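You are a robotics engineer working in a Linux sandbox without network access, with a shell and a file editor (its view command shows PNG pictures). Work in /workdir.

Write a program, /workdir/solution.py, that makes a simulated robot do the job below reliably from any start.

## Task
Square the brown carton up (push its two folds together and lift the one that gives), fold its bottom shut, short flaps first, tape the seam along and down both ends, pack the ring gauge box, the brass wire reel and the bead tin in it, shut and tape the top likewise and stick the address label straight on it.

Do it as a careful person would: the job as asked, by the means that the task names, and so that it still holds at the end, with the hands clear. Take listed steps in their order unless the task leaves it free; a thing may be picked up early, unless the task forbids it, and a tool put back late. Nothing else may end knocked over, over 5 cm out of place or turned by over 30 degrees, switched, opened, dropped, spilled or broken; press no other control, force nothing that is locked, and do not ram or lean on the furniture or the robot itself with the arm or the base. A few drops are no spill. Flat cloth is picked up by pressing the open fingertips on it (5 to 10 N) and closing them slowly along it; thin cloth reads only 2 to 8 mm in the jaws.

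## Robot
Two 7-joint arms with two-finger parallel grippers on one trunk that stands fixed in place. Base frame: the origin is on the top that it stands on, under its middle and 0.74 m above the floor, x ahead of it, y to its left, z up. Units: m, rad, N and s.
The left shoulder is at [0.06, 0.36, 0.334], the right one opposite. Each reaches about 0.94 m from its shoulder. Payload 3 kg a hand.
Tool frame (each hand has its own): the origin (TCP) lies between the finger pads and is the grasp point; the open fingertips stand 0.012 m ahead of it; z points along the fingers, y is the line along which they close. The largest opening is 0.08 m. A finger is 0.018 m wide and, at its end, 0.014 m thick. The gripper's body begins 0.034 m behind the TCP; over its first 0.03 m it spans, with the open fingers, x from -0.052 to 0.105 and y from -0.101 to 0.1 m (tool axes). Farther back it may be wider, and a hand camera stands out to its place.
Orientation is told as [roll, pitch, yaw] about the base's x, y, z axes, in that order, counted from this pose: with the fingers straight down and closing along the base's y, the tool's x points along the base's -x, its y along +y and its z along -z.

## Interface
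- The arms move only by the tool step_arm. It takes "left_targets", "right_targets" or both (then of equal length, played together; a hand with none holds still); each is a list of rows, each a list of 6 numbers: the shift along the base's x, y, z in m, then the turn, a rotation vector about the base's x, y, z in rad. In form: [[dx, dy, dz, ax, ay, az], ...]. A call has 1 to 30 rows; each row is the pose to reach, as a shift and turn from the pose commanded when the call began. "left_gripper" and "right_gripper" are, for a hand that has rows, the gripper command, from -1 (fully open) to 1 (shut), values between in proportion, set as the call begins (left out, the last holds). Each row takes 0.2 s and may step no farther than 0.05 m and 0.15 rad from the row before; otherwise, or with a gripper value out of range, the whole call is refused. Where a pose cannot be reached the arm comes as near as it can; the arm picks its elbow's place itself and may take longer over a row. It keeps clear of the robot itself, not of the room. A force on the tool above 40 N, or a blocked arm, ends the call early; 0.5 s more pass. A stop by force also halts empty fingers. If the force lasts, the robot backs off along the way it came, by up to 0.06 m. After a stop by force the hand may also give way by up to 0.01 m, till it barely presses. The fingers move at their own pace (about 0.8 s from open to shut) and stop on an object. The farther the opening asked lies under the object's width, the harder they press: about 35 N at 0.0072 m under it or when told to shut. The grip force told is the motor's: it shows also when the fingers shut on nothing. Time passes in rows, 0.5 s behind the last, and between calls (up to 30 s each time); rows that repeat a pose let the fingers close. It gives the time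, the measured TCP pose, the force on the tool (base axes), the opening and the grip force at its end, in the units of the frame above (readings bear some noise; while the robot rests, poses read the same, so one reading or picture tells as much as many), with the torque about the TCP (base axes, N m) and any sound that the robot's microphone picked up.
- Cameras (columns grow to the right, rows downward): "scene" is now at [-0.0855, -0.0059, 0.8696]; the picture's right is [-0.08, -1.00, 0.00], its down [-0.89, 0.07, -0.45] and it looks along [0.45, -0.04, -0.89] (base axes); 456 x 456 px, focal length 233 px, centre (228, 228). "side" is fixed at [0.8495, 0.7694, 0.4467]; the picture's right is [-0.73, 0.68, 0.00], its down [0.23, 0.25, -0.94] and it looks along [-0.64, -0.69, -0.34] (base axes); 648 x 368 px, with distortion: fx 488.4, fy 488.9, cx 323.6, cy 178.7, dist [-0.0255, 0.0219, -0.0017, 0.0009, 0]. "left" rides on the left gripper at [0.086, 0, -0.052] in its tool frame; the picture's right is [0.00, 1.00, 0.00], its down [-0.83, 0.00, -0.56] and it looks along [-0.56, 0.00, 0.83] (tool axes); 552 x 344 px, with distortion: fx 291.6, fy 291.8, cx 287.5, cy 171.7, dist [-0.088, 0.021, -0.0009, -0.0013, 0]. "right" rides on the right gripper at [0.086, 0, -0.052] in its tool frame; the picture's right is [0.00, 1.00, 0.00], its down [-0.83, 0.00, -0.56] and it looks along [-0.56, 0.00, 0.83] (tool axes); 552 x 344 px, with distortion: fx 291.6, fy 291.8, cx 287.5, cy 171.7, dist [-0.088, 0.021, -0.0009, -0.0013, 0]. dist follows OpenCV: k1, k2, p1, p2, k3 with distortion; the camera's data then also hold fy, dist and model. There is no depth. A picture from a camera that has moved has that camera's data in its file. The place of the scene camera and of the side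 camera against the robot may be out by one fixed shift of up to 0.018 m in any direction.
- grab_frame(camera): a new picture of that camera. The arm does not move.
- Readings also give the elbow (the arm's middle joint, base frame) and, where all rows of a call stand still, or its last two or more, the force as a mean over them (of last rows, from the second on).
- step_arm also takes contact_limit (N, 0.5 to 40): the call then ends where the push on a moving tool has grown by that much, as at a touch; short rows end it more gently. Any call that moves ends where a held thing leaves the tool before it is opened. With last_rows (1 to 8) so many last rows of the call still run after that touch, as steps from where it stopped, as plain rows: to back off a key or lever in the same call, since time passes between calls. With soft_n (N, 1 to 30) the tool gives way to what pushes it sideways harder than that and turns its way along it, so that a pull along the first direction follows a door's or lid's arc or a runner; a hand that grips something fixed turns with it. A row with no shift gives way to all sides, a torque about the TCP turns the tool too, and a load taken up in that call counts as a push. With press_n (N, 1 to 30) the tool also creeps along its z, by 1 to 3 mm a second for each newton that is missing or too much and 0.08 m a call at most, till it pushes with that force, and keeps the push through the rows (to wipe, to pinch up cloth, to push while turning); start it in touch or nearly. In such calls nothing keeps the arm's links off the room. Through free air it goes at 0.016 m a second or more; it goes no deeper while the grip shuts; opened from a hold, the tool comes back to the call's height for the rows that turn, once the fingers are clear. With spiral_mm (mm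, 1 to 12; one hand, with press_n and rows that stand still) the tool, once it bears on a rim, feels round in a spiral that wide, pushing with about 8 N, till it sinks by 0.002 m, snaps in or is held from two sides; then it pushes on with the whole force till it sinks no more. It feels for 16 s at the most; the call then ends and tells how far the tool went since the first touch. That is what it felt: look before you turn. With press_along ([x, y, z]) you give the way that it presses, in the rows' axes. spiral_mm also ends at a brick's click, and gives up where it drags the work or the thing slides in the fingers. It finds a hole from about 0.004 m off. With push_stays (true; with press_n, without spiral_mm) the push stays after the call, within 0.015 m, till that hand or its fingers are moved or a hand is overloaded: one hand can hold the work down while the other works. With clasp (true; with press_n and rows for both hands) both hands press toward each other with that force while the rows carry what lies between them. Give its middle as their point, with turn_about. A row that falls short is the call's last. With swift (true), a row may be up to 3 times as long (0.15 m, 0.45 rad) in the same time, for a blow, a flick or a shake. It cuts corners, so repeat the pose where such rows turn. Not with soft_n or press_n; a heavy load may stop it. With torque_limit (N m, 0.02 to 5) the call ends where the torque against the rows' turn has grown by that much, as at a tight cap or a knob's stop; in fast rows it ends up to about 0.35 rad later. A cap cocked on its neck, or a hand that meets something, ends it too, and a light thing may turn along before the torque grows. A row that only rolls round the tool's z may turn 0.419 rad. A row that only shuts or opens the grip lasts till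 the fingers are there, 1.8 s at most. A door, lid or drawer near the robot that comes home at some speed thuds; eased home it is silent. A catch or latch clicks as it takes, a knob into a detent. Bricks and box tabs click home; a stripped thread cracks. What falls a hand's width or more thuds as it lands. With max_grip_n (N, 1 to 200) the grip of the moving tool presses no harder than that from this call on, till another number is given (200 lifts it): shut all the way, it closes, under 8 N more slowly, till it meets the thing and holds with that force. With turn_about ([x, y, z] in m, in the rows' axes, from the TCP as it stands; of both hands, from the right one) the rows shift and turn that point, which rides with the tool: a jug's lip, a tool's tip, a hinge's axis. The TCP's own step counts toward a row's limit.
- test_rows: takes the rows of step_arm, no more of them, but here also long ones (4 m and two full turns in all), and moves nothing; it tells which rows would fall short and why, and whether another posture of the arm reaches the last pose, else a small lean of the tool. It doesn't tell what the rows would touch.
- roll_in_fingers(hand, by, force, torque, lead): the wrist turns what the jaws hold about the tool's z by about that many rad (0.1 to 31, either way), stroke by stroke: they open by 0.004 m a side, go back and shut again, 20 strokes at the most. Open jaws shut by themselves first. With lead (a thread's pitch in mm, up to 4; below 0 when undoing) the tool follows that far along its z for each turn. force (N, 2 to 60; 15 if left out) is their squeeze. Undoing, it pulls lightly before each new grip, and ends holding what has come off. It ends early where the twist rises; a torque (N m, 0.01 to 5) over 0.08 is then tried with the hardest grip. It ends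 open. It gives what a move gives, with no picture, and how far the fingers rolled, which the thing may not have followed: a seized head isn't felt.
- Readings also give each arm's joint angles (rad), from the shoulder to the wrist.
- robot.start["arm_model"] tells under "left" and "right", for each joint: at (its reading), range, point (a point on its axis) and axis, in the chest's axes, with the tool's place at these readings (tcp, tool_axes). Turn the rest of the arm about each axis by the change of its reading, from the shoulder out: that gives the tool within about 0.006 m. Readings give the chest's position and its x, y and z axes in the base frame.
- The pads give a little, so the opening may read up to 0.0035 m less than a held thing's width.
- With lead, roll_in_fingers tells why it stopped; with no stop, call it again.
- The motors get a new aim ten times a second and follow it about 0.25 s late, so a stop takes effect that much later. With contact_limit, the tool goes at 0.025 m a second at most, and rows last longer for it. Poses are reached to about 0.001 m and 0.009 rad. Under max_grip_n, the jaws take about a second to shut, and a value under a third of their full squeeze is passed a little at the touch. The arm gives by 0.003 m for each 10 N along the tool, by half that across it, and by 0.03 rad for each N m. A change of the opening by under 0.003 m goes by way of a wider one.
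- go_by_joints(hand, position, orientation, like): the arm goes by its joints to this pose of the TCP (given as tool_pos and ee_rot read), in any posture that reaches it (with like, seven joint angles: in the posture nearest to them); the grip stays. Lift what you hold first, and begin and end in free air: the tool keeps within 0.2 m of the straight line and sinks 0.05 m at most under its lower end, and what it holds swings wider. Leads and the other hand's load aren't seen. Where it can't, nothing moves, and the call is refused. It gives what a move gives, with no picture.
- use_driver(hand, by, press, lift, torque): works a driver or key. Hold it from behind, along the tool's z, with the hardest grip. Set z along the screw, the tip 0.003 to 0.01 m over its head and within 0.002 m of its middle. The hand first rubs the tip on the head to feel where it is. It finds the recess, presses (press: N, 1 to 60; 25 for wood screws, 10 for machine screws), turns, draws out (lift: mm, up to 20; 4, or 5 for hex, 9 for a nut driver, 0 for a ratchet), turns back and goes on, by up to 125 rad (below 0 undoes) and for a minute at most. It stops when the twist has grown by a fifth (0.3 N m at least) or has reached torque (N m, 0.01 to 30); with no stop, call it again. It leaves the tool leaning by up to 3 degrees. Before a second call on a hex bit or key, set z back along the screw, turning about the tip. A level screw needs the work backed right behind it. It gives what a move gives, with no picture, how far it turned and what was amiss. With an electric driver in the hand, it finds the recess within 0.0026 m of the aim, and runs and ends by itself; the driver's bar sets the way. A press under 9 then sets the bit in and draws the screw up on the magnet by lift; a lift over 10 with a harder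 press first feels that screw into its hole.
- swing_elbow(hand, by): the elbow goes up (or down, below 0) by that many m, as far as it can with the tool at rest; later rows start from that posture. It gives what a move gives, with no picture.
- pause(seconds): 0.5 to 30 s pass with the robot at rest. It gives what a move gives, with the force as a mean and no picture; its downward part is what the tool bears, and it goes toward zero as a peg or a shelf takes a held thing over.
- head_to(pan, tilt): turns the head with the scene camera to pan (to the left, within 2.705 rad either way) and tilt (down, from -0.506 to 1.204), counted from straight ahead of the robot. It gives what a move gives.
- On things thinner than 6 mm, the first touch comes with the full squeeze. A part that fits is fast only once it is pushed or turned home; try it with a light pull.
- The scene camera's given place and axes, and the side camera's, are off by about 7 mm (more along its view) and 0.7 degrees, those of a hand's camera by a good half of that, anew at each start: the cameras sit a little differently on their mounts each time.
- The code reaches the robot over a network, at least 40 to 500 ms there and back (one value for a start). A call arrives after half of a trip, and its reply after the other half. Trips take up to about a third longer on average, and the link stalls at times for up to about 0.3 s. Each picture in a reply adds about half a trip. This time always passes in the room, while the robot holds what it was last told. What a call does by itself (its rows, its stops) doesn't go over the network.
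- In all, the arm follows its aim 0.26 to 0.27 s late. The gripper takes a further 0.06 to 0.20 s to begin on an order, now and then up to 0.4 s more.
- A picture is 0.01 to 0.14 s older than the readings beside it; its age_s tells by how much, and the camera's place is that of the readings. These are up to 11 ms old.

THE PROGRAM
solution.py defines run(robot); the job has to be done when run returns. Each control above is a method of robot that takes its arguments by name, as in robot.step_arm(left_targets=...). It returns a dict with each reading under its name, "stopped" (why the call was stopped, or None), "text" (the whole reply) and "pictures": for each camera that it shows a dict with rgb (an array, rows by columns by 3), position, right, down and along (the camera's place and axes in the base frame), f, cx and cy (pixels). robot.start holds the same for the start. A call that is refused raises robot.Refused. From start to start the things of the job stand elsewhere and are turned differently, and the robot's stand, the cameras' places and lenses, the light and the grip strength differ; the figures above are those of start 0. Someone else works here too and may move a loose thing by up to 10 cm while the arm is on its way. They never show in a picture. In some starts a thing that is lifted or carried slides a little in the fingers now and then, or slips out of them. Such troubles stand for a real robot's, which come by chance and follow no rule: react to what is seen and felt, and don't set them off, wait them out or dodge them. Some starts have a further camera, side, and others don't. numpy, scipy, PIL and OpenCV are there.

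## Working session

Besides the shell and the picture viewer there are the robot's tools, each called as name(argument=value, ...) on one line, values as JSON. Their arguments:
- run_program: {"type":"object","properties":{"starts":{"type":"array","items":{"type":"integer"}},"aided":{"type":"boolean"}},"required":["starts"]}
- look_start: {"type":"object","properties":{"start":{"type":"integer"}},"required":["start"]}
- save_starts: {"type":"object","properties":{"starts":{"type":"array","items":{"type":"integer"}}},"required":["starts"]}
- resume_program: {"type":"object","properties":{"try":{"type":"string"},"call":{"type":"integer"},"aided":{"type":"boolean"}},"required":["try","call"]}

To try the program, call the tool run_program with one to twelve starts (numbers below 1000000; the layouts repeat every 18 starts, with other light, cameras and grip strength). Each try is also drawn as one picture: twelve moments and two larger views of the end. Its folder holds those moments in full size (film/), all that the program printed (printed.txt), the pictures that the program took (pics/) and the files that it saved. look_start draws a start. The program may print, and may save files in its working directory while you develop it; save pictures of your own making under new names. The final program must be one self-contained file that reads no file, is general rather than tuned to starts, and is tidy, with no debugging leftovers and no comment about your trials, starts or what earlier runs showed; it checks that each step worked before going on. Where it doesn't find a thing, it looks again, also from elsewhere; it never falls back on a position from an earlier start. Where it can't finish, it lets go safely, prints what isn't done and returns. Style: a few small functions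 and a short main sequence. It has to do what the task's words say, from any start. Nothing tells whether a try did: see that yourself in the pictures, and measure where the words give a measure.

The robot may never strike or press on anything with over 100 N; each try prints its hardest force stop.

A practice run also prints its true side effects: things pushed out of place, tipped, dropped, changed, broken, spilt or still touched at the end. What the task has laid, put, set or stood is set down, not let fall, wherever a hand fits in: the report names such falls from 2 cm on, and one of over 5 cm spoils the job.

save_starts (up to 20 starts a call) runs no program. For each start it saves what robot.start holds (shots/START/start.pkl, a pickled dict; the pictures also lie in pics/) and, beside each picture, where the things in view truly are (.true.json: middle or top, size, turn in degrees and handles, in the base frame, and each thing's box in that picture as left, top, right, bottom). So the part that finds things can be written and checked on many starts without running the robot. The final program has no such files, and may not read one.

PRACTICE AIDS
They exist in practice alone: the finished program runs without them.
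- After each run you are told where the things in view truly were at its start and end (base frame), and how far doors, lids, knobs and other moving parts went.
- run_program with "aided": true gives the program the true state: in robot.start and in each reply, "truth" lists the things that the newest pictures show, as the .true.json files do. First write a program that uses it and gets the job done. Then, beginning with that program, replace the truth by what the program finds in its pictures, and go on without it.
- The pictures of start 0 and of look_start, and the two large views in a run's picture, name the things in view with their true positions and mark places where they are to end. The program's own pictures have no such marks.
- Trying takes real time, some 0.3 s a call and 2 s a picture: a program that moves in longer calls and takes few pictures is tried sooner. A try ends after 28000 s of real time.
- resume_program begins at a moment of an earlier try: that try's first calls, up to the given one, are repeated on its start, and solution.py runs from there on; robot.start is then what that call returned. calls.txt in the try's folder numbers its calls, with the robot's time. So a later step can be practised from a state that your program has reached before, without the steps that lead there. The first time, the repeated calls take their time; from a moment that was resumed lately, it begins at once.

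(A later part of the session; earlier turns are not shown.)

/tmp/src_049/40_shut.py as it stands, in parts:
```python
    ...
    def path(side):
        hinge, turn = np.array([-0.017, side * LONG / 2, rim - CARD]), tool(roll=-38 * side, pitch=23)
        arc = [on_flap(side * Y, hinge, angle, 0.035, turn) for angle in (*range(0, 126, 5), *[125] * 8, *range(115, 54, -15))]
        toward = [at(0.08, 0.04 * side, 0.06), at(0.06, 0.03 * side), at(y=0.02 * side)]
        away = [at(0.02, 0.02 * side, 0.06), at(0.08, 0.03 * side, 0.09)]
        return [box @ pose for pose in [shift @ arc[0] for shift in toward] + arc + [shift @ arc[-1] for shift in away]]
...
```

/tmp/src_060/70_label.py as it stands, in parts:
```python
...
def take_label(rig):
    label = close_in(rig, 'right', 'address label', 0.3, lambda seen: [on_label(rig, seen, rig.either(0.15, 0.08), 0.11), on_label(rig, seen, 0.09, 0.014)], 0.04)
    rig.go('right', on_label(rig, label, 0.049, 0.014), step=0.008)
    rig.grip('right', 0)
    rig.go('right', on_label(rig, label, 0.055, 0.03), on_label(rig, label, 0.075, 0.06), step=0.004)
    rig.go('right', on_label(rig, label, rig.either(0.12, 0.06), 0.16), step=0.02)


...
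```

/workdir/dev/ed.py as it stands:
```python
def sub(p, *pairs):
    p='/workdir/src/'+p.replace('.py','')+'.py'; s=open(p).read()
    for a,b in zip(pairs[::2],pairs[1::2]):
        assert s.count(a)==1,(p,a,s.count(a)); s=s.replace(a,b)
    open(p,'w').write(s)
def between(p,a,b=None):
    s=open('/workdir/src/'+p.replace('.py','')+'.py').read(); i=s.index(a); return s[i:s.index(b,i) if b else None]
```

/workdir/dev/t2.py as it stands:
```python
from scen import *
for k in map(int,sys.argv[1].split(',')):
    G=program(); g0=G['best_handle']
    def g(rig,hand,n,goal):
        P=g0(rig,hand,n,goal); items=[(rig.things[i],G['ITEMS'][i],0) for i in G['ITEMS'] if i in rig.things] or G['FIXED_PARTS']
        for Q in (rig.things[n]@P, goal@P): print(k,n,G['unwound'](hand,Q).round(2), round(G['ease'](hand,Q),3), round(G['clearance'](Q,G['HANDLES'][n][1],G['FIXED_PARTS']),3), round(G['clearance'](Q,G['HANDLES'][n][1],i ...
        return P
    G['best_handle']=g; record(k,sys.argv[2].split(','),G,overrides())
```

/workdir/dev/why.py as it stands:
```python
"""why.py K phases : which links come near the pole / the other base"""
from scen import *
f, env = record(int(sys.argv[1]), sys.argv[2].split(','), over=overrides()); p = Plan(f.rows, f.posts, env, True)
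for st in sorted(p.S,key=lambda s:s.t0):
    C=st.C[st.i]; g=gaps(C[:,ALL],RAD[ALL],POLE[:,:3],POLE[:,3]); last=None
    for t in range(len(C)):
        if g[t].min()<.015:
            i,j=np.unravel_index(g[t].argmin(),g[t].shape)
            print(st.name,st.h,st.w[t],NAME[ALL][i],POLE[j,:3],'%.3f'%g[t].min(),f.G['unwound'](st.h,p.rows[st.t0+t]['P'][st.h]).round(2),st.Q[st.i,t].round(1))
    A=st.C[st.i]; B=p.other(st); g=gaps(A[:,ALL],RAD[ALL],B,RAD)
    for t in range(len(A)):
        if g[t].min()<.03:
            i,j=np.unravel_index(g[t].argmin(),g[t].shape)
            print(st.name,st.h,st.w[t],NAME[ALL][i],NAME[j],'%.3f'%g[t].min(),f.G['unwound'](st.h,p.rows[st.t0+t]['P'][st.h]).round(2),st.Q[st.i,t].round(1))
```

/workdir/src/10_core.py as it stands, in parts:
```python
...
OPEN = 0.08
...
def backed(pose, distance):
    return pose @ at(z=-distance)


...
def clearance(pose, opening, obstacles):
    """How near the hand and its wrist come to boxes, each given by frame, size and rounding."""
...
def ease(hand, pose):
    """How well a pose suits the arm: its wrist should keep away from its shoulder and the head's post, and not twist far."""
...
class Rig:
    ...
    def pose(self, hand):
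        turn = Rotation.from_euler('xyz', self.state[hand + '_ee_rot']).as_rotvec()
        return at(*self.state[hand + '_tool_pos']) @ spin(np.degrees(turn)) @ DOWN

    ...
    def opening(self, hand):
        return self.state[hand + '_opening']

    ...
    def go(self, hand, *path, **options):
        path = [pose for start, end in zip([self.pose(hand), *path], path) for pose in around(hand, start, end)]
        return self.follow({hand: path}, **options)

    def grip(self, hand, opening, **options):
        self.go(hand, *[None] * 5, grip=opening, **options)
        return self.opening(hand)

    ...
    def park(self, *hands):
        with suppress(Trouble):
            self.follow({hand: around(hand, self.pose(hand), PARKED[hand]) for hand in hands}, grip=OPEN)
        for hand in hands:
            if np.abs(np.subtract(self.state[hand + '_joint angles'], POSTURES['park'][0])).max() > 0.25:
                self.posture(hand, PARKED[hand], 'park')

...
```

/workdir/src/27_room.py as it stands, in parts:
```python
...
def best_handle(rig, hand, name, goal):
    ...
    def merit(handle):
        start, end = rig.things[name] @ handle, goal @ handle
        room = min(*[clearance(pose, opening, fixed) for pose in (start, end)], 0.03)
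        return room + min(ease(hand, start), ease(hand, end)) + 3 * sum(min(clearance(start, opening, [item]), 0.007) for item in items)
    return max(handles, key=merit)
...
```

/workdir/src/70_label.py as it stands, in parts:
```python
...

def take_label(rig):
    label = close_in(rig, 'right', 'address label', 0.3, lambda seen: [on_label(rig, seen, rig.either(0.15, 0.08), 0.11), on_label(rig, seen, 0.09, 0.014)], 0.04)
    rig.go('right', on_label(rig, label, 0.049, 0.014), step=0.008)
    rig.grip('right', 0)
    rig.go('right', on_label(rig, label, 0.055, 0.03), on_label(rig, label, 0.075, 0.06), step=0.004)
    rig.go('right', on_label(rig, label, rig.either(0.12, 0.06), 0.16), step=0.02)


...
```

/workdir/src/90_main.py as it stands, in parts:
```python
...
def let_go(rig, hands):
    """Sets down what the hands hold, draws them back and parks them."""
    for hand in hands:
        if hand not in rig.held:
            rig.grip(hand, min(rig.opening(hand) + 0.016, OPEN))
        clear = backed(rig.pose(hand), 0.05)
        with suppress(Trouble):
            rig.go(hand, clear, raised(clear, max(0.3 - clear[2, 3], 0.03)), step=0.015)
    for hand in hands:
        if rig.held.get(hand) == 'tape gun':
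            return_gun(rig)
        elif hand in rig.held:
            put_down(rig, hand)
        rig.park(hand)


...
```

```bash
cd /workdir/dev; cat plan.py; cat L.sh; cat mk.py; cat aid.py
```

```text
"""records the program's paths with an ideal robot and optimises its postures"""
import sys, glob, json, traceback, numpy as np
from vk import *
np.set_printoptions(precision=2, suppress=True, linewidth=200)
def program(extra=''):
    G = {}; exec(compile(''.join(open(f).read() for f in sorted(glob.glob('/workdir/src/*.py'))) + extra, 'src', 'exec'), G); return G
DOWN = np.diag([-1., 1, -1, 1]); HANDS = ('left', 'right'); SKIP = ('call', 'follow', 'move', 'go', 'grip', 'posture', 'roll', 'press', '<lambda>', '<listcomp>', '<genexpr>', 'hold')
class Ideal:
    Refused = RuntimeError
    def __init__(s, G):
        s.G = G; s.P = {h: fk(h, G['POSTURES']['park'][0]) for h in HANDS}; s.o = dict.fromkeys(HANDS, .08); s.rows = []; s.posts = [(0, h, 'park', np.array(G['POSTURES']['park'][0])) for h in HANDS]; s.start = s.state(); s.rig = None; s.row()
    def state(s, stop=None):
        d = {'stopped': stop, 'text': ''}
        for h, P in s.P.items(): d.update({h + '_tool_pos': P[:3, 3], h + '_ee_rot': Rot.from_matrix((P @ DOWN)[:3, :3]).as_euler('xyz'), h + '_contact_force': np.zeros(3), h + '_torque': np.zeros(3), h + '_opening': s.o[h], h + '_joint angles': np.full(7, 9.)})
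        return d
    def where(s):
        f = [f for f in traceback.extract_stack() if f.filename == 'src' and f.name not in SKIP]; s.stack = [x.name for x in f]; return f'{f[-1].name}:{f[-1].name[:4]}+{f[-1].lineno - s.G[f[-1].name].__code__.co_firstlineno if f[-1].name in s.G else f[-1].lineno}' if f else 'start'
    def row(s, w='start', force=False):
        if s.rows and not force and all(np.linalg.norm(s.P[h][:3, 3] - s.rows[-1]['P'][h][:3, 3]) < .022 and np.trace(s.P[h][:3, :3].T @ s.rows[-1]['P'][h][:3, :3]) > 2.99 for h in HANDS): return
        s.rows.append({'w': w, 'P': dict(s.P), 'o': dict(s.o), 'stack': getattr(s, 'stack', []), 'box': getattr(s.rig, 'box', None), 'stages': list(getattr(s.rig, 'stages', [])), 'held': dict(getattr(s.rig, 'held', {})), 'things': dict(getattr(s.rig, 'things', {}))})
    def step_arm(s, **k):
        w = s.where(); P0 = dict(s.P); hs = [h for h in HANDS if h + '_targets' in k]; n = len(k[hs[0] + '_targets'])
        for h in hs:
            if h + '_gripper' in k: s.o[h] = .04 * (1 - k[h + '_gripper']) or (.047 if w.startswith('pick') else 0)
        for i in range(n):
            for h in hs:
                r = np.array(k[h + '_targets'][i]); P = P0[h].copy(); P[:3, 3] += r[:3]; P[:3, :3] = Rot.from_rotvec(r[3:]).as_matrix() @ P[:3, :3]; s.P[h] = P
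            if 'contact_limit' in k and w.startswith('tape_seam') and i == int(n * .6): break
            s.row(w, i == n - 1)
        return s.state('as was asked' if 'contact_limit' in k and w[:4] not in ('pick', 'stow', 'push') else None)
    def go_by_joints(s, hand, position, orientation, like):
        P = np.eye(4); P[:3, 3] = position; P[:3, :3] = Rot.from_euler('xyz', orientation).as_matrix(); s.P[hand] = P @ DOWN; w = s.where()
        s.posts.append((len(s.rows), hand, s.purpose, np.array(like))); s.row(w, True); return s.state()
    def grab_frame(s, **k): pass
    def pause(s, **k): return s.state()
def layout(k):
    T = {}
    for f in glob.glob(f'/workdir/shots/{k}/pics/*.true.json'):
        d = json.load(open(f)); d = d if isinstance(d, list) else d.get('things', d)
        for t in d: T[t['name']] = t
    return T
def soft(x, good, scale): return np.maximum(0, (good - x) / scale) ** 2
GOOD = {'lim': (.25, .2), 'sv': (.06, .02), 'err': (-.002, .004), 'own': (.035, .03), 'fore': (.02, .03), 'pole': (.025, .03), 'env': (.03, .025), 'arms': (.075, .04), 'cross': (.04, .03)}
class Stretch:
    """one hand from a posture point to its next"""
    def __init__(s, rows, t0, t1, h, name, like, env, only=False):
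        s.t0, s.t1, s.h, s.name, s.like = t0, t1, h, name, like; R = rows[t0:t1]; s.w = [r['w'] for r in R]
        F = family(h, R[0]['P'][h], .05 if only or name == 'park' else .12, lim=(2.6, 2.6))
        s.dead = not len(F)
        if s.dead: F = like[None]
        if only or name == 'park': F = F[[np.linalg.norm(F - like, axis=1).argmin()]]
        s.Q, sv, err = track(h, F, [r['P'][h] for r in R]); s.C = C = spheres(h, s.Q, np.array([r['o'][h] for r in R]))
        s.m = {'lim': np.minimum(s.Q - LO, HI - s.Q).min(-1), 'sv': sv, 'err': -err, 'own': pair(C, FAR, C, NEAR), 'fore': pair(C, HAND, C, FORE), 'pole': pole(C), 'env': np.stack([env(r, h, C[:, i]) for i, r in enumerate(R)], 1)}
        s.cost = sum(soft(v.min(1), *GOOD[k]) + .5 * soft(v, *GOOD[k]).mean(1) for k, v in s.m.items()); s.i = s.near(like)
    def near(s, like): return np.linalg.norm(s.Q[:, 0] - like, axis=1).argmin()
def between(A, B): return {'arms': pair(A, ARM, B, ARM), 'cross': np.minimum(pair(A, ARM, B, ALLH), pair(A, ALLH, B, ARM))}
class Plan:
    def __init__(s, rows, posts, env, only=False):
        s.S = []; s.rows = rows
        for h in HANDS:
            ps = [p for p in posts if p[1] == h]
            s.S += [Stretch(rows, p[0], t1, h, p[2], p[3], env, only) for p, t1 in zip(ps, [p[0] for p in ps[1:]] + [len(rows)]) if t1 > p[0]]
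    def other(s, st): return np.concatenate([x.C[x.i] for x in s.S if x.h != st.h])[st.t0:st.t1]
    def costs(s, st):
        c = st.cost.copy(); ok = np.flatnonzero(c < c.min() + 12); c += 50; c[ok] -= 50
        c[ok] += sum(soft(v.min(1), *GOOD[k]) + .5 * soft(v, *GOOD[k]).mean(1) for k, v in between(st.C[ok], s.other(st)).items())
        c = np.minimum(c, 30); near = np.linalg.norm(st.Q[:, None, 0] - st.Q[None, :, 0], axis=2) < .3; c = .5 * c + .5 * (near * c).max(1) + 1.0 * (near.sum(1) < 4)
        for x in s.S:
            if x.h == st.h and x.t1 == st.t0: c += jump(st.Q[:, 0] - x.Q[x.i, -1])
            if x.h == st.h and x.t0 == st.t1: c += jump(st.Q[:, -1] - x.Q[x.i, 0])
        return c
    def report(s, all=False, tag=''):
        tot = 0
        for st in sorted(s.S, key=lambda x: x.t0):
            m = {**{k: v[st.i] for k, v in st.m.items()}, **between(st.C[st.i], s.other(st))}; c = sum(soft(v.min(), *GOOD[k]) for k, v in m.items()); tot += c
            bad = [f"{k}{np.minimum(st.Q[st.i, v.argmin()] - LO, HI - st.Q[st.i, v.argmin()]).argmin() + 1 if k == 'lim' else ''}={v.min():.3f}@{st.w[v.argmin()]}" for k, v in m.items() if soft(v.min(), *GOOD[k]) > .55 and not (k == 'env' and (st.w[v.argmin()].startswith('fold_short') and v.min() > 0 or st.w[v.argmin()].startswith('stow')))]
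            j = [np.linalg.norm(st.Q[st.i, 0] - x.Q[x.i, -1]) for x in s.S if x.h == st.h and x.t1 == st.t0]
            if j and j[0] > 2.2 and st.name != 'park': bad.append(f'jump={j[0]:.1f}')
            if bad or all or st.dead: print(tag, st.name, st.h[0].upper(), 'DEAD' if st.dead else str(np.round(st.Q[st.i, 0], 1).tolist()).replace(', ', ' '), *bad)
        return tot
def jump(d): d = np.linalg.norm(d, axis=-1); return .1 * d + .7 * np.maximum(d - 1.7, 0) ** 2
def optimise(plans, rounds=3, start_free=False):
    """one like-vector for each named posture point, over all plans"""
    names = list(dict.fromkeys((st.name, st.h) for p in plans for st in sorted(p.S, key=lambda x: x.t0) if st.name != 'park' and not any(st.name.startswith(a[1:]) for a in sys.argv if a[0] == '='))); out = {}
    if start_free:
        for p in plans:
            for st in p.S: st.i = st.cost.argmin() if (st.name, st.h) in names else st.i
    for _ in range(rounds):
        for key in names:
            sts = [(p, st) for p in plans for st in p.S if (st.name, st.h) == key]; C = [p.costs(st) for p, st in sts]
            cand = np.round(np.vstack([st.Q[np.argsort(c)[:12], 0] for (p, st), c in zip(sts, C)]), 1)
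            like = min(cand, key=lambda l: sum(c[st.near(l)] ** 1.5 + .01 * np.linalg.norm(st.Q[st.near(l), 0] - l) for (p, st), c in zip(sts, C))); out[key] = like
            for p, st in sts: st.i = st.near(like)
    return out
L () 
{ 
    awk -v a=$2 -v b=$3 '{ if (match($0,/^ *\[[0-9]+\]/)) {n=substr($0,RSTART,RLENGTH); gsub(/[^0-9]/,"",n)}; if (n+0>=a && n+0<=b && $0 !~ /\] pic/) print}' $1/log.txt | cut -c1-${4:-210}
}
"""mk.py [first last memrun memphase] -> solution.py with dev hook ; mk.py final -> plain"""
import sys,glob,pickle
a=sys.argv[1:]; src=''.join(open(f).read() for f in sorted(glob.glob('/workdir/src/*.py')))
if a[:1]!=['final']:
    until=max([int(x[1:]) for x in a if x[0]=='@'],default=0); a=[x for x in a if x[0]!='@']
    fake=tuple(x for x in a if x.startswith('see_')); a=[None if x=='-' else x for x in a if x not in fake]+[None]*4; mem=None
    if a[2]:
        d=glob.glob(f'/workdir/runs/{a[2]}*')[0]; mem=f'{d}/mem_{a[3] or a[0]}.pkl'; print('resume',d.split('/')[-1],until or pickle.load(open(mem,'rb'))['n'])
    src+=f"\nimport sys; sys.path.insert(0,'/workdir/dev'); import aid\nrun=aid.wrap(globals(),{a[0]!r},{a[1]!r},{mem!r},{fake!r},{until})\n"
open('/workdir/solution.py','w').write(src); compile(src,'s','exec')
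"""dev hook: logging, phases, truth"""
import numpy as np, pickle, json, traceback, cv2, os, time
np.set_printoptions(precision=4, suppress=True, linewidth=200)
class Spy:
    def __init__(s, robot, n0): s.r = robot; s.n = n0; s.start = robot.start; s.Refused = robot.Refused; s.truth = {}; s.tag = ''; s.last = robot.start; s.until = 0; s.trace = ()
    def __getattr__(s, name):
        def f(**k):
            try:
                if s.n < s.until:
                    n, nm, r = s.tape.pop(0); assert nm == name and n == s.n, f'replay mismatch at {s.n}: {nm} vs {name}'
                    if isinstance(r, str): raise s.Refused(r)
                else: r = getattr(s.r, name)(**k)
            except Exception as e:
                pickle.dump((s.n, name, str(e)), open('tape.pkl', 'ab')); open('log.txt', 'a').write(f'REFUSED {name} {e}\n'); raise
            pickle.dump((s.n, name, r), open('tape.pkl', 'ab'))
            s.n += 1
            if name == 'grab_frame':
                c = k['camera']; s.truth.update({t['name']: t for t in r.get('truth', [])})
                pickle.dump({'pic': r['pictures'][c], 'truth': r.get('truth'), 'state': {a: b for a, b in s.last.items() if a not in ('pictures', 'truth', 'arm_model')}}, open(f'p{s.n:03d}_{s.tag}_{c}.pkl', 'wb'))
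                open('log.txt', 'a').write(f'[{s.n}] pic {c}\n')
            elif 'left_tool_pos' in r:
                s.last = r
                hs = [h for h in ('left', 'right') if h + '_targets' in k or k.get('hand') == h] or ['left', 'right']
                ex = ' '.join(l.replace('hand out of reach, approached as far as the arm can','OOR')[:200] for l in r['text'].split('\n') if not l.startswith(('hardest press', 'left_', 'right_', 'time', 'chest', 'head pan', 'left joints allow', 'right joints allow', 'stops so far', 'stopped', 'truth')))
                why = (r['stopped'] or '').split(';')[0].replace('the force on the tool ', '').replace(' (the readings are from after the stop)', '')[:90]
                for h in hs:
                    g = lambda key, n: np.round(r[h + key], n).tolist()
                    open('log.txt', 'a').write(f"[{s.n}] {name[:2]}{len(k.get(h+'_targets',[]))} {h[0].upper()} p={g('_tool_pos',4)} F={g('_contact_force',1)} T={g('_torque',1)} o={r[h+'_opening']} q={g('_joint angles',1)} {why} {ex}\n".replace(', ', ' '))
                if s.trace and any(fr.name in s.trace for fr in traceback.extract_stack()):
                    s.truth = {}; s.grab_frame(camera='scene'); open('log.txt', 'a').write(f'      {brief(s.truth)}\n')
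            return r
        return f
def truth(rig, cams=('scene', 'left', 'right')):
    rig.robot.truth = {}
    for c in cams:
        if c in ('left', 'right', 'scene') or rig.has_side: rig.robot.grab_frame(camera=c)
    return rig.robot.truth
def brief(T):
    s = ' '.join(f"{n[13:].replace(' flap','').replace('bottom','b').replace('top','t').replace(' wall','W').replace(' ','')}={t['now']:.0f}" for n, t in sorted(T.items()) if 'now' in t)
    c = T.get('brown carton'); i = T.get('brown carton inside')
    s += ''.join(f" {n.split()[-1]}{T[n]['centre']}/{T[n]['yaw']:.0f}/{T[n]['tilt']}".replace(', ', ',') for n in ('ring gauge box', 'bead tin', 'brass wire reel', 'address label') if n in T and T[n]['centre'][1] > -0.03)
    s += ''.join(f" tin/{T[n]['yaw']:.0f}" for n in ('bead tin',) if n in T)
    return f"{s} {c and (c['centre'], c['yaw'], c['tilt'])} {i and (i['top'], i['yaw'])}"
def peek(rig, tag='', cams=('scene', 'side')):
    T = truth(rig, cams); m = f'   [{rig.robot.n}] {tag} {brief(T)}'; print(m); open('log.txt', 'a').write(m + '\n'); return T
def keep(rig): return {k: [tuple(x) for x in v] if k == 'stages' else v for k, v in rig.__dict__.items() if k not in ('robot', 'state', 'views')}
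def load_tape(path):
    f = open(path, 'rb'); out = []
    while True:
        try: out.append(pickle.load(f))
        except EOFError: return out
def wrap(G, first=None, last=None, mem=None, fake=(), until=0):
    def note(m, show=True):
        open('log.txt', 'a').write(m + '\n')
        if show: print(m)
    G['print'] = lambda *a: note(f'!! [{spies[0].n}] ' + ' '.join(map(str, a))[:170]); spies = []
    fit0 = G['fit']
    def fit(views, model, guess, reach, *a):
        P, sc = fit0(views, model, guess, reach, *a); import sys; fr = sys._getframe(1); fr.f_code.co_name[0] == '<' and 'stage' in fr.f_locals and note(f"   stage {tuple(fr.f_locals['stage'])[1:]}", False)
        note(f"   fit {fr.f_code.co_name} {fr.f_locals.get('name', '')} {P[:3, 3].round(4).tolist()} yaw {G['heading'](P @ G['rz'](90)) - 90:.1f} shear {np.degrees(P[:3, 0] @ P[:3, 1]):.1f} score {sc:.2f}", False)
        return P, sc
    G['fit'] = fit
    def after(name, cams):
        f = G[name]
        def g(rig, *a, **k):
            note(f'-- {name}', False); r = f(rig, *a, **k)
            if cams and rig.aided:
                T = truth(rig, cams); note(f'   [{rig.robot.n}] {name} {brief(T)}', False)
            return r
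        g.__name__ = name; G[name] = g
    for n in ('slide', 'give_way', 'look_at_carton', 'fold_long_flaps', 'take_gun', 'tape_seam', 'stow', 'take_label'):
        if n in G: after(n, ('scene',))
    for n in ('pick', 'return_gun', 'push_open', 'fold_short_flaps', 'hold_back_flap', 'let_go'):
        if n in G: after(n, ())
    def run(robot):
        m = pickle.load(open(mem, 'rb')) if mem else {'n': 0, 'vars': {}}
        spy = Spy(robot, m['n']); spies[:] = [spy]; rig = G['Rig'](spy); rig.has_side = 'side' in robot.start.get('pictures', {}); rig.__dict__.update(m['vars']); rig.aided = 'truth' in robot.start; spy.trace = [x[4:] for x in fake]
        if until:
            spy.until = until; spy.tape = [t for t in load_tape(os.path.dirname(mem) + '/tape.pkl') if t[0] >= m['n']]; rig.state = spy.last = m['state']
        if 'stages' in m['vars']: rig.stages = [G['Standing' if len(x) > 2 else 'Lying'](*x) for x in rig.stages]
        rig.has_side = m['vars'].get('has_side', rig.has_side)
        steps = G['STEPS']; names = [f.__name__.split('_')[0] + ('2' if f in steps[:i] else '') for i, f in enumerate(steps)]
        try:
            for f, nm in list(zip(steps, names))[names.index(first) if first else 0: names.index(last) + 1 if last else None]:
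                pickle.dump({'n': spy.n, 'state': rig.state, 'vars': keep(rig)}, open(f'mem_{nm}.pkl', 'wb'))
                spy.tag = nm; print(f'{nm}@{spy.n}', end=' '); open('log.txt', 'a').write(f'== {nm}\n'); ok = G['attempt'](rig, f); G['require'](ok, 'gave up')
            pickle.dump({'n': spy.n, 'state': rig.state, 'vars': keep(rig)}, open('mem_end.pkl', 'wb')); print('== end at call', spy.n)
        except Exception as e:
            print(f'FAILED at call {spy.n}:', repr(e)[:300], ' <- '.join(f'{f.name}:{f.lineno}' for f in traceback.extract_tb(e.__traceback__)[::-1][:5]))
        if last != 'collect': peek(rig, 'final')
    return run
```

```bash
cd /workdir/dev; python t2.py 3,4 make,pack,put | grep tray; python why.py 3 make | head -30; python scen.py 3,4 all | sed 's/\[.*\] //'
```

```text
3 tray [ 0.02  0.17  0.02  8.   -0.14  0.   89.  ] 0.159 0.028 0.007
3 tray [ 0.09  0.15  0.02  7.99 -0.42  0.   87.  ] 0.186 0.028 -0.004
3 tray [ 0.12  0.17  0.02  7.99 -0.42  0.   87.  ] 0.186 0.045 0.045
3 tray [ 0.05  0.19  0.02  8.   -0.14  0.   89.  ] 0.186 0.018 0.018
4 tray [ 0.05  0.16  0.02  8.    0.14 -0.   91.  ] 0.169 0.02 0.008
4 tray [ 0.1   0.18  0.02  7.61 -2.47  0.   72.  ] 0.185 0.026 -0.007
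4 tray [  0.14   0.15   0.02   2.47   7.61  -0.   -18.  ] 0.184 0.041 0.041
4 tray [ 0.1   0.14  0.02 -0.14  8.    0.    1.  ] 0.184 0.023 0.023
park right slide:slid+26 cam [0.06 0.   0.09] 0.012 [ 0.08  0.16  0.02  7.99 -0.35  0.   87.5 ] [ 1.1  0.6  0.3  2.3 -0.8  0.2  0.6]
park right slide:slid+26 cam [0.06 0.   0.09] 0.013 [ 0.09  0.15  0.02  7.99 -0.42  0.   87.  ] [ 1.1  0.6  0.3  2.3 -0.8  0.2  0.6]
park right slide:slid+27 cam [0.06 0.   0.09] 0.006 [ 0.09  0.15  0.04  7.99 -0.42  0.   87.  ] [ 1.   0.5  0.4  2.4 -0.8  0.2  0.6]
park right slide:slid+27 cam [0.06 0.   0.09] 0.009 [ 0.09  0.15  0.07  7.99 -0.42  0.   87.  ] [ 0.9  0.4  0.5  2.4 -0.7  0.3  0.5]
3 park R env=-0.052@slide:slid+27
3 park L sv=0.037@stand_up:stan+10
3 front flap R jump=3.1
3 gun out R sv=0.045@fetch_gun:fetc+3 err=-0.008@fetch_gun:fetc+3 jump=2.7
3 taping R arms=0.039@tape_seam:tape+31
3 beside the gun L arms=0.039@tape_seam:tape+31
3 gun back R jump=2.2
3 park L lim4=0.071@lay_down:lay_+16
3 left end R jump=2.9
3 right end L jump=3.3
3 park L sv=0.037@stand_up:stan+10
3 splaying R jump=3.2
3 park L arms=0.035@pick:pick+15 cross=0.004@pick:pick+15
3 picking R arms=0.035@pick:pick+15 cross=0.004@pick:pick+15
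3 front flap R lim4=0.027@fold_long_flaps:fold+21 jump=3.7
3 gun out R sv=0.045@fetch_gun:fetc+3 err=-0.008@fetch_gun:fetc+3 jump=2.7
3 taping R lim4=0.078@tape_seam:tape+36 env=0.008@tape_seam:tape+19
3 park L arms=-0.024@look_at:look+4 cross=-0.066@look_at:look+4
3 park R arms=-0.024@look_at:look+4 cross=-0.066@look_at:look+4
3 park R env=0.009@slide:slid+18
3 total 101.1
4 park R env=-0.051@slide:slid+21
4 park R pole=-0.000@slide:slid+17
4 park L env=-0.010@slide:slid+26
4 park L sv=0.037@stand_up:stan+10
4 front flap R jump=3.1
4 gun out R sv=0.045@fetch_gun:fetc+3 err=-0.008@fetch_gun:fetc+3 jump=2.7
4 taping R arms=0.039@tape_seam:tape+31
4 beside the gun L arms=0.039@tape_seam:tape+31
4 gun back R jump=2.2
4 park L lim4=0.071@lay_down:lay_+16
4 left end R jump=2.9
4 right end L env=0.011@lay_down:lay_+19 jump=3.3
4 park L sv=0.037@stand_up:stan+10
4 splaying R jump=3.2
4 park L cross=0.017@pick:pick+15
4 picking R cross=0.017@pick:pick+15
4 front flap R lim4=0.027@fold_long_flaps:fold+21 jump=3.7
4 gun out R sv=0.045@fetch_gun:fetc+3 err=-0.008@fetch_gun:fetc+3 jump=2.7
4 taping R lim4=0.078@tape_seam:tape+36 env=0.008@tape_seam:tape+19
4 park L arms=0.004@look_at:look+4 cross=-0.060@look_at:look+4
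4 park R arms=0.004@look_at:look+4 cross=-0.060@look_at:look+4
4 park R lim7=0.084@slide:slid+18
4 total 91.7
```

```bash
cd /workdir/dev; python why.py 4 make | head -30; python why.py 3 put | head -30; python why.py 3 pack | head
```

```text
park right slide:slid+17 cam [0.06 0.   0.09] 0.007 [ 0.05  0.15  0.08  8.    0.14 -0.   91.  ] [ 1.   0.4  0.5  2.4 -0.6  0.3  0.5]
park right slide:slid+17 cam [0.06 0.   0.09] -0.000 [ 0.05  0.15  0.04  8.    0.14 -0.   91.  ] [ 1.1  0.5  0.4  2.4 -0.7  0.2  0.5]
park right slide:slid+18 cam [0.06 0.   0.09] 0.007 [ 0.05  0.16  0.02  8.    0.14 -0.   91.  ] [ 1.2  0.6  0.3  2.3 -0.8  0.2  0.6]
park right slide:slid+17 cam [0.06 0.   0.09] 0.013 [ 0.09  0.15  0.08  7.99 -0.42  0.   87.  ] [ 0.9  0.4  0.5  2.4 -0.6  0.3  0.5]
park right slide:slid+17 cam [0.06 0.   0.09] 0.006 [ 0.09  0.15  0.04  7.99 -0.42  0.   87.  ] [ 1.   0.5  0.4  2.4 -0.7  0.2  0.5]
park right slide:slid+18 cam [0.06 0.   0.09] 0.013 [ 0.09  0.15  0.02  7.99 -0.42  0.   87.  ] [ 1.1  0.6  0.3  2.3 -0.8  0.2  0.6]
park right slide:slid+26 cam [0.06 0.   0.09] 0.013 [ 0.07  0.16  0.02  7.99 -0.31  0.   87.75] [ 1.2  0.6  0.3  2.3 -0.8  0.2  0.6]
picking right pick:pick+15 hand [0.06 0.   0.09] 0.013 [ 0.11  0.11  0.03  1.05 19.97 -0.   -3.  ] [0.9 0.5 0.5 2.4 0.4 0.4 1. ]
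picking right pick:pick+15 hand [0.06 0.   0.09] 0.013 [ 0.11  0.11  0.03  1.05 19.97 -0.   -3.  ] [0.9 0.5 0.5 2.4 0.4 0.4 1. ]
picking right pick:pick+14 cam base 0.018 [  0.08   0.19   0.07  12.12  -7.     0.   240.  ] [ 1.   0.5  0.4  2.3 -1.   0.3 -1.9]
picking right pick:pick+15 cam base 0.008 [  0.08   0.19   0.05  12.12  -7.     0.   240.  ] [ 1.1  0.6  0.4  2.2 -1.1  0.3 -1.8]
picking right pick:pick+15 cam base 0.004 [  0.09   0.2    0.03  12.12  -7.     0.   240.  ] [ 1.1  0.6  0.3  2.2 -1.1  0.3 -1.8]
picking right pick:pick+15 cam base 0.004 [  0.09   0.2    0.03  12.12  -7.     0.   240.  ] [ 1.1  0.6  0.3  2.2 -1.1  0.3 -1.8]
picking right pick:pick+17 cam base 0.018 [  0.08   0.19   0.07  12.12  -7.     0.   240.  ] [ 1.   0.5  0.4  2.3 -1.   0.3 -1.9]
```

```bash
cd /workdir; ls shots/3/pics shots/4/pics shots/5/pics; python dev/pk.py 2 1.3 shots/3/pics/000_scene.png shots/4/pics/000_scene.png shots/5/pics/000_scene.png shots/8/pics/000_scene.png 2>&1 | tail -3; cat dev/pk.py
```

```text
shots/3/pics:
000_left.json
000_left.png
000_left.true.json
000_right.json
000_right.png
000_right.true.json
000_scene.json
000_scene.png
000_scene.true.json
000_side.json
000_side.png
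000_side.true.json

shots/4/pics:
000_left.json
000_left.png
000_left.true.json
000_right.json
000_right.png
000_right.true.json
000_scene.json
000_scene.png
000_scene.true.json
000_side.json
000_side.png
000_side.true.json

shots/5/pics:
000_left.json
000_left.png
000_left.true.json
000_right.json
000_right.png
000_right.true.json
000_scene.json
000_scene.png
000_scene.true.json
000_side.json
000_side.png
000_side.true.json
# pk.py cols scale files(.pkl/.png)... -> /tmp/m.png
import sys,cv2,numpy as np,os,pickle
def img(f): return pickle.load(open(f,'rb'))['pic']['rgb'][:,:,::-1].copy() if f.endswith('.pkl') else cv2.imread(f)
def mont(ims,names,cols,sc):
    ims=[cv2.resize(i,None,fx=sc,fy=sc,interpolation=cv2.INTER_CUBIC if sc>1 else cv2.INTER_AREA) for i in ims]
    H=max(i.shape[0] for i in ims);W=max(i.shape[1] for i in ims); o=np.zeros((H*((len(ims)+cols-1)//cols),W*cols,3),np.uint8)
    for k,i in enumerate(ims):
        cv2.putText(i,names[k],(3,14),0,0.45,(0,255,0),1); o[k//cols*H:k//cols*H+i.shape[0],k%cols*W:k%cols*W+i.shape[1]]=i
    cv2.imwrite('/tmp/m.png',o)
if __name__=='__main__':
    fs=[f for f in sys.argv[3:] if os.path.exists(f)]; mont([img(f) for f in fs],[os.path.basename(f)[:-4] for f in fs],int(sys.argv[1]),float(sys.argv[2]))
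```

View /tmp/m.png

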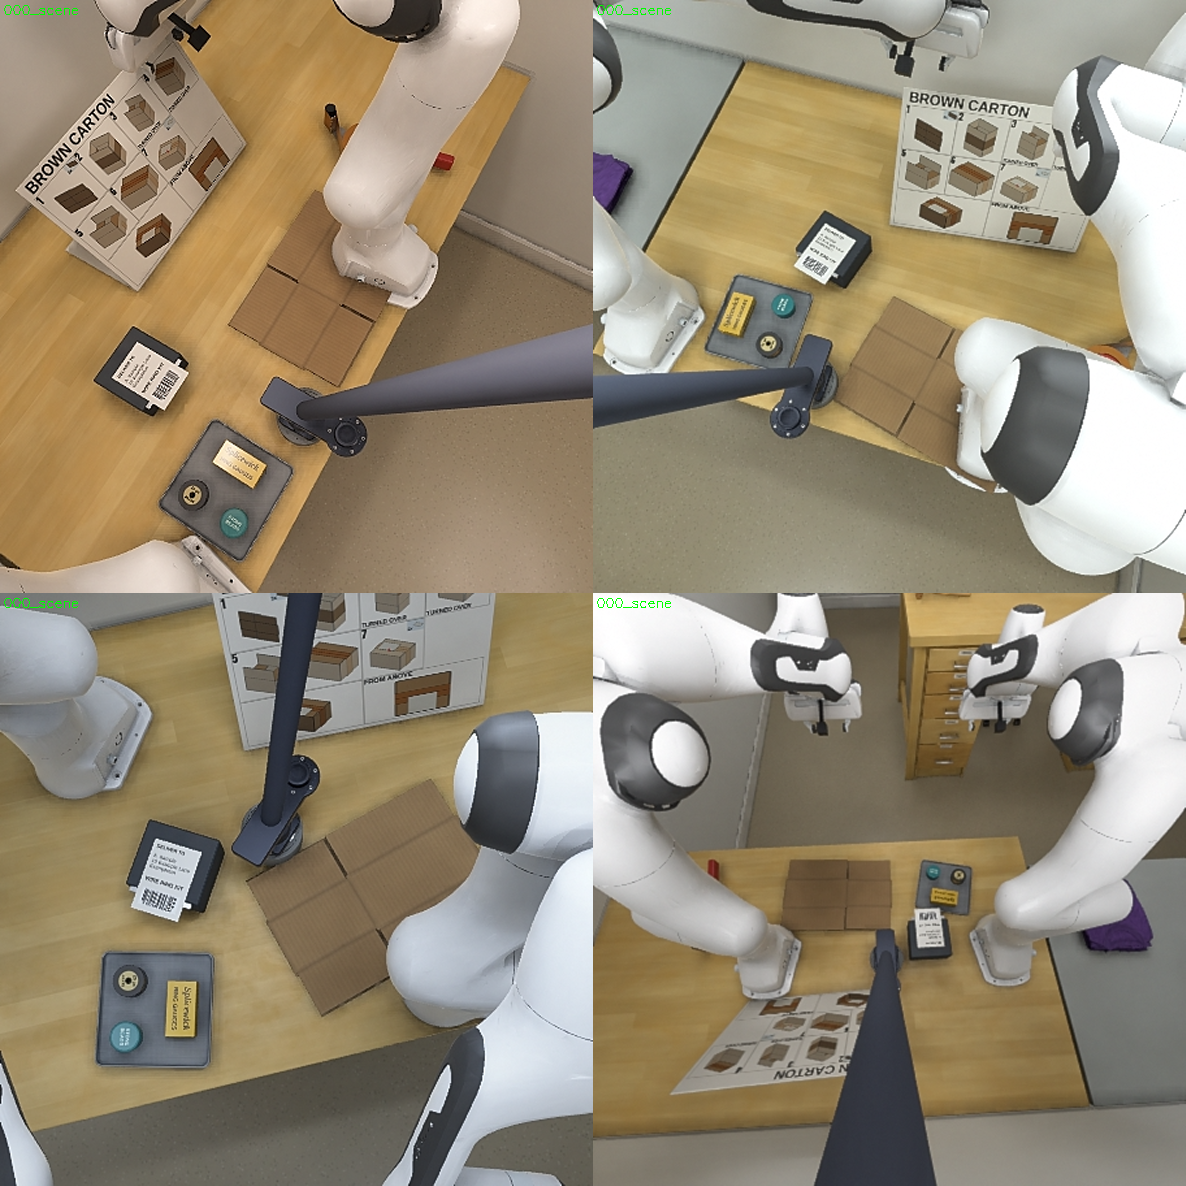

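```bash
cd /workdir/dev; cat > /tmp/e.py <<'E'
import sys; sys.path.insert(0,'/workdir/dev')
from ed import *
sub('27_room', """        room = min(*[clearance(pose, opening, fixed) for pose in (start, end)], 0.03)
        return room + min(ease(hand, start), ease(hand, end)) + 3 * sum(min(clearance(start, opening, [item]), 0.007) for item in items)""",
"""        room = min(*[clearance(backed(pose, way), opening, fixed) for pose in (start, end) for way in (0, 0.025, 0.05)], 0.015)
        return room + min(ease(hand, start), ease(hand, end)) + 3 * sum(min(clearance(start, opening, [item]), 0.007) for item in items)""")
sub('70_label', """def take_label(rig):
""", """def take_label(rig):
    rig.park('left')
""")
sub('90_main', """            rig.grip(hand, min(rig.opening(hand) + 0.016, OPEN))
""", """            rig.go(hand, backed(rig.pose(hand), 0.003), *[None] * 4, grip=min(rig.opening(hand) + 0.016, OPEN))
""")
E
python /tmp/e.py; python t2.py 3,4,8 make,pack,put | grep tray; python why.py 3 make;  python why.py 4 make; python why.py 3 put;python why.py 4 put
```

```text
3 tray [ 0.07  0.17  0.02  8.   -0.14  0.   89.  ] 0.186 0.029 0.006
3 tray [ 0.14  0.15  0.02  7.99 -0.42  0.   87.  ] 0.186 0.069 -0.009
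3 tray [ 0.12  0.12  0.02  0.42  7.99 -0.   -3.  ] 0.184 0.03 0.03
3 tray [ 0.05  0.14  0.02  0.14  8.   -0.   -1.  ] 0.184 0.011 0.011
4 tray [ 0.09  0.12  0.02 -0.14  8.    0.    1.  ] 0.184 0.009 0.006
4 tray [  0.13   0.13   0.02   2.47   7.61  -0.   -18.  ] 0.184 0.018 0.001
4 tray [  0.14   0.15   0.02   2.47   7.61  -0.   -18.  ] 0.184 0.041 0.041
4 tray [ 0.1   0.14  0.02 -0.14  8.    0.    1.  ] 0.184 0.023 0.023
8 tray [   0.28   -0.22    0.02    7.79   -1.8     0.   -103.  ] 0.186 0.068 0.009
8 tray [   0.32   -0.22    0.02    7.79   -1.8     0.   -103.  ] 0.186 0.097 0.0
8 tray [   0.28   -0.24    0.02    7.79   -1.8     0.   -103.  ] 0.186 0.048 0.048
8 tray [   0.24   -0.24    0.02    7.79   -1.8     0.   -103.  ] 0.186 0.022 0.022
park right slide:slid+17 cam [0.06 0.   0.09] 0.012 [ 0.07  0.16  0.04  8.   -0.14  0.   89.  ] [ 1.1  0.5  0.4  2.3 -0.7  0.2  0.5]
park right slide:slid+17 hand [0.06 0.   0.09] -0.001 [ 0.1   0.12  0.04 -0.14  8.    0.    1.  ] [ 0.8  0.5  0.6  2.4 -0.4  0.4  1.7]
park right slide:slid+18 hand [0.06 0.   0.09] -0.007 [ 0.09  0.12  0.02 -0.14  8.    0.    1.  ] [ 0.8  0.6  0.5  2.4 -0.5  0.3  1.7]
park right slide:slid+26 hand [0.06 0.   0.09] -0.002 [ 0.11  0.12  0.02  0.84  7.85 -0.   -6.12] [ 0.8  0.6  0.5  2.4 -0.5  0.3  1.8]
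park right slide:slid+26 hand [0.06 0.   0.09] 0.004 [  0.12   0.13   0.02   1.82   7.71  -0.   -13.25] [ 0.9  0.6  0.5  2.4 -0.4  0.3  1.9]
park right slide:slid+26 hand [0.06 0.   0.09] 0.008 [  0.13   0.13   0.02   2.47   7.61  -0.   -18.  ] [ 0.9  0.6  0.5  2.4 -0.4  0.3  2. ]
park right slide:slid+27 hand [0.06 0.   0.09] 0.012 [  0.13   0.13   0.04   2.47   7.61  -0.   -18.  ] [ 0.8  0.5  0.5  2.4 -0.4  0.3  1.9]
park right slide:slid+27 cam [0.06 0.   0.09] 0.012 [ 0.07  0.16  0.04  8.   -0.14  0.   89.  ] [ 1.1  0.5  0.3  2.3 -0.7  0.2  0.5]
park right slide:slid+27 cam [0.06 0.   0.09] 0.014 [ 0.07  0.16  0.07  8.   -0.14  0.   89.  ] [ 1.   0.5  0.4  2.4 -0.6  0.3  0.5]
park right slide:slid+17 hand [0.06 0.   0.09] 0.012 [  0.13   0.13   0.04   2.47   7.61  -0.   -18.  ] [ 0.7  0.5  0.6  2.4 -0.4  0.3  2. ]
park right slide:slid+18 hand [0.06 0.   0.09] 0.008 [  0.13   0.13   0.02   2.47   7.61  -0.   -18.  ] [ 0.8  0.6  0.5  2.4 -0.5  0.3  2. ]
park right slide:slid+26 hand [0.06 0.   0.09] 0.002 [  0.11   0.12   0.02   1.49   7.75  -0.   -10.88] [ 0.8  0.6  0.5  2.4 -0.5  0.3  1.9]
park right slide:slid+26 hand [0.06 0.   0.09] -0.003 [ 0.1   0.12  0.02  0.51  7.9  -0.   -3.75] [ 0.8  0.6  0.6  2.4 -0.6  0.3  1.9]
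park right slide:slid+26 hand [0.06 0.   0.09] -0.007 [ 0.09  0.12  0.02 -0.14  8.    0.    1.  ] [ 0.8  0.6  0.6  2.4 -0.6  0.3  1.8]
park right slide:slid+27 hand [0.06 0.   0.09] -0.001 [ 0.1   0.12  0.04 -0.14  8.    0.    1.  ] [ 0.7  0.5  0.7  2.4 -0.5  0.4  1.8]
park right slide:slid+27 hand [0.06 0.   0.09] 0.012 [ 0.1   0.12  0.07 -0.14  8.    0.    1.  ] [ 0.6  0.5  0.7  2.4 -0.5  0.4  1.7]
```

```bash
cd /workdir/dev; cat > /tmp/e.py <<'E'
import sys; sys.path.insert(0,'/workdir/dev')
from ed import *
sub('27_room', "for way in (0, 0.025, 0.05)], 0.015)", "for way in (0, 0.025, 0.05)], 0.025)", "return room + min(ease(hand, start), ease(hand, end)) +", "return room + 2 * min(ease(hand, start), ease(hand, end)) +")
E
python /tmp/e.py; python t2.py 3,4 make,put | grep tray; python why.py 3 make;  python why.py 4 make; python why.py 3 put;python why.py 4 put
```

```text
3 tray [ 0.07  0.17  0.02  8.   -0.14  0.   89.  ] 0.186 0.029 0.006
3 tray [ 0.14  0.15  0.02  7.99 -0.42  0.   87.  ] 0.186 0.069 -0.009
3 tray [ 0.14  0.15  0.02  7.99 -0.42  0.   87.  ] 0.186 0.069 0.006
3 tray [ 0.07  0.17  0.02  8.   -0.14  0.   89.  ] 0.186 0.029 -0.001
4 tray [ 0.09  0.12  0.02 -0.14  8.    0.    1.  ] 0.184 0.009 0.006
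4 tray [  0.13   0.13   0.02   2.47   7.61  -0.   -18.  ] 0.184 0.018 0.001
4 tray [  0.13   0.13   0.02   2.47   7.61  -0.   -18.  ] 0.184 0.018 0.006
4 tray [ 0.09  0.12  0.02 -0.14  8.    0.    1.  ] 0.184 0.009 -0.001
park right slide:slid+17 cam [0.06 0.   0.09] 0.012 [ 0.07  0.16  0.04  8.   -0.14  0.   89.  ] [ 1.1  0.5  0.4  2.3 -0.7  0.2  0.5]
park right slide:slid+17 hand [0.06 0.   0.09] -0.001 [ 0.1   0.12  0.04 -0.14  8.    0.    1.  ] [ 0.8  0.5  0.6  2.4 -0.4  0.4  1.7]
park right slide:slid+18 hand [0.06 0.   0.09] -0.007 [ 0.09  0.12  0.02 -0.14  8.    0.    1.  ] [ 0.8  0.6  0.5  2.4 -0.5  0.3  1.7]
park right slide:slid+26 hand [0.06 0.   0.09] -0.002 [ 0.11  0.12  0.02  0.84  7.85 -0.   -6.12] [ 0.8  0.6  0.5  2.4 -0.5  0.3  1.8]
park right slide:slid+26 hand [0.06 0.   0.09] 0.004 [  0.12   0.13   0.02   1.82   7.71  -0.   -13.25] [ 0.9  0.6  0.5  2.4 -0.4  0.3  1.9]
park right slide:slid+26 hand [0.06 0.   0.09] 0.008 [  0.13   0.13   0.02   2.47   7.61  -0.   -18.  ] [ 0.9  0.6  0.5  2.4 -0.4  0.3  2. ]
park right slide:slid+27 hand [0.06 0.   0.09] 0.012 [  0.13   0.13   0.04   2.47   7.61  -0.   -18.  ] [ 0.8  0.5  0.5  2.4 -0.4  0.3  1.9]
park right slide:slid+27 cam [0.06 0.   0.09] 0.012 [ 0.07  0.16  0.04  8.   -0.14  0.   89.  ] [ 1.1  0.5  0.3  2.3 -0.7  0.2  0.5]
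park right slide:slid+27 cam [0.06 0.   0.09] 0.014 [ 0.07  0.16  0.07  8.   -0.14  0.   89.  ] [ 1.   0.5  0.4  2.4 -0.6  0.3  0.5]
park right slide:slid+17 hand [0.06 0.   0.09] 0.012 [  0.13   0.13   0.04   2.47   7.61  -0.   -18.  ] [ 0.7  0.5  0.6  2.4 -0.4  0.3  2. ]
park right slide:slid+18 hand [0.06 0.   0.09] 0.008 [  0.13   0.13   0.02   2.47   7.61  -0.   -18.  ] [ 0.8  0.6  0.5  2.4 -0.5  0.3  2. ]
park right slide:slid+26 hand [0.06 0.   0.09] 0.002 [  0.11   0.12   0.02   1.49   7.75  -0.   -10.88] [ 0.8  0.6  0.5  2.4 -0.5  0.3  1.9]
park right slide:slid+26 hand [0.06 0.   0.09] -0.003 [ 0.1   0.12  0.02  0.51  7.9  -0.   -3.75] [ 0.8  0.6  0.6  2.4 -0.6  0.3  1.9]
park right slide:slid+26 hand [0.06 0.   0.09] -0.007 [ 0.09  0.12  0.02 -0.14  8.    0.    1.  ] [ 0.8  0.6  0.6  2.4 -0.6  0.3  1.8]
park right slide:slid+27 hand [0.06 0.   0.09] -0.001 [ 0.1   0.12  0.04 -0.14  8.    0.    1.  ] [ 0.7  0.5  0.7  2.4 -0.5  0.4  1.8]
park right slide:slid+27 hand [0.06 0.   0.09] 0.012 [ 0.1   0.12  0.07 -0.14  8.    0.    1.  ] [ 0.6  0.5  0.7  2.4 -0.5  0.4  1.7]
```

```bash
cd /workdir; python dev/mk.py
```

```text
(no output)
```

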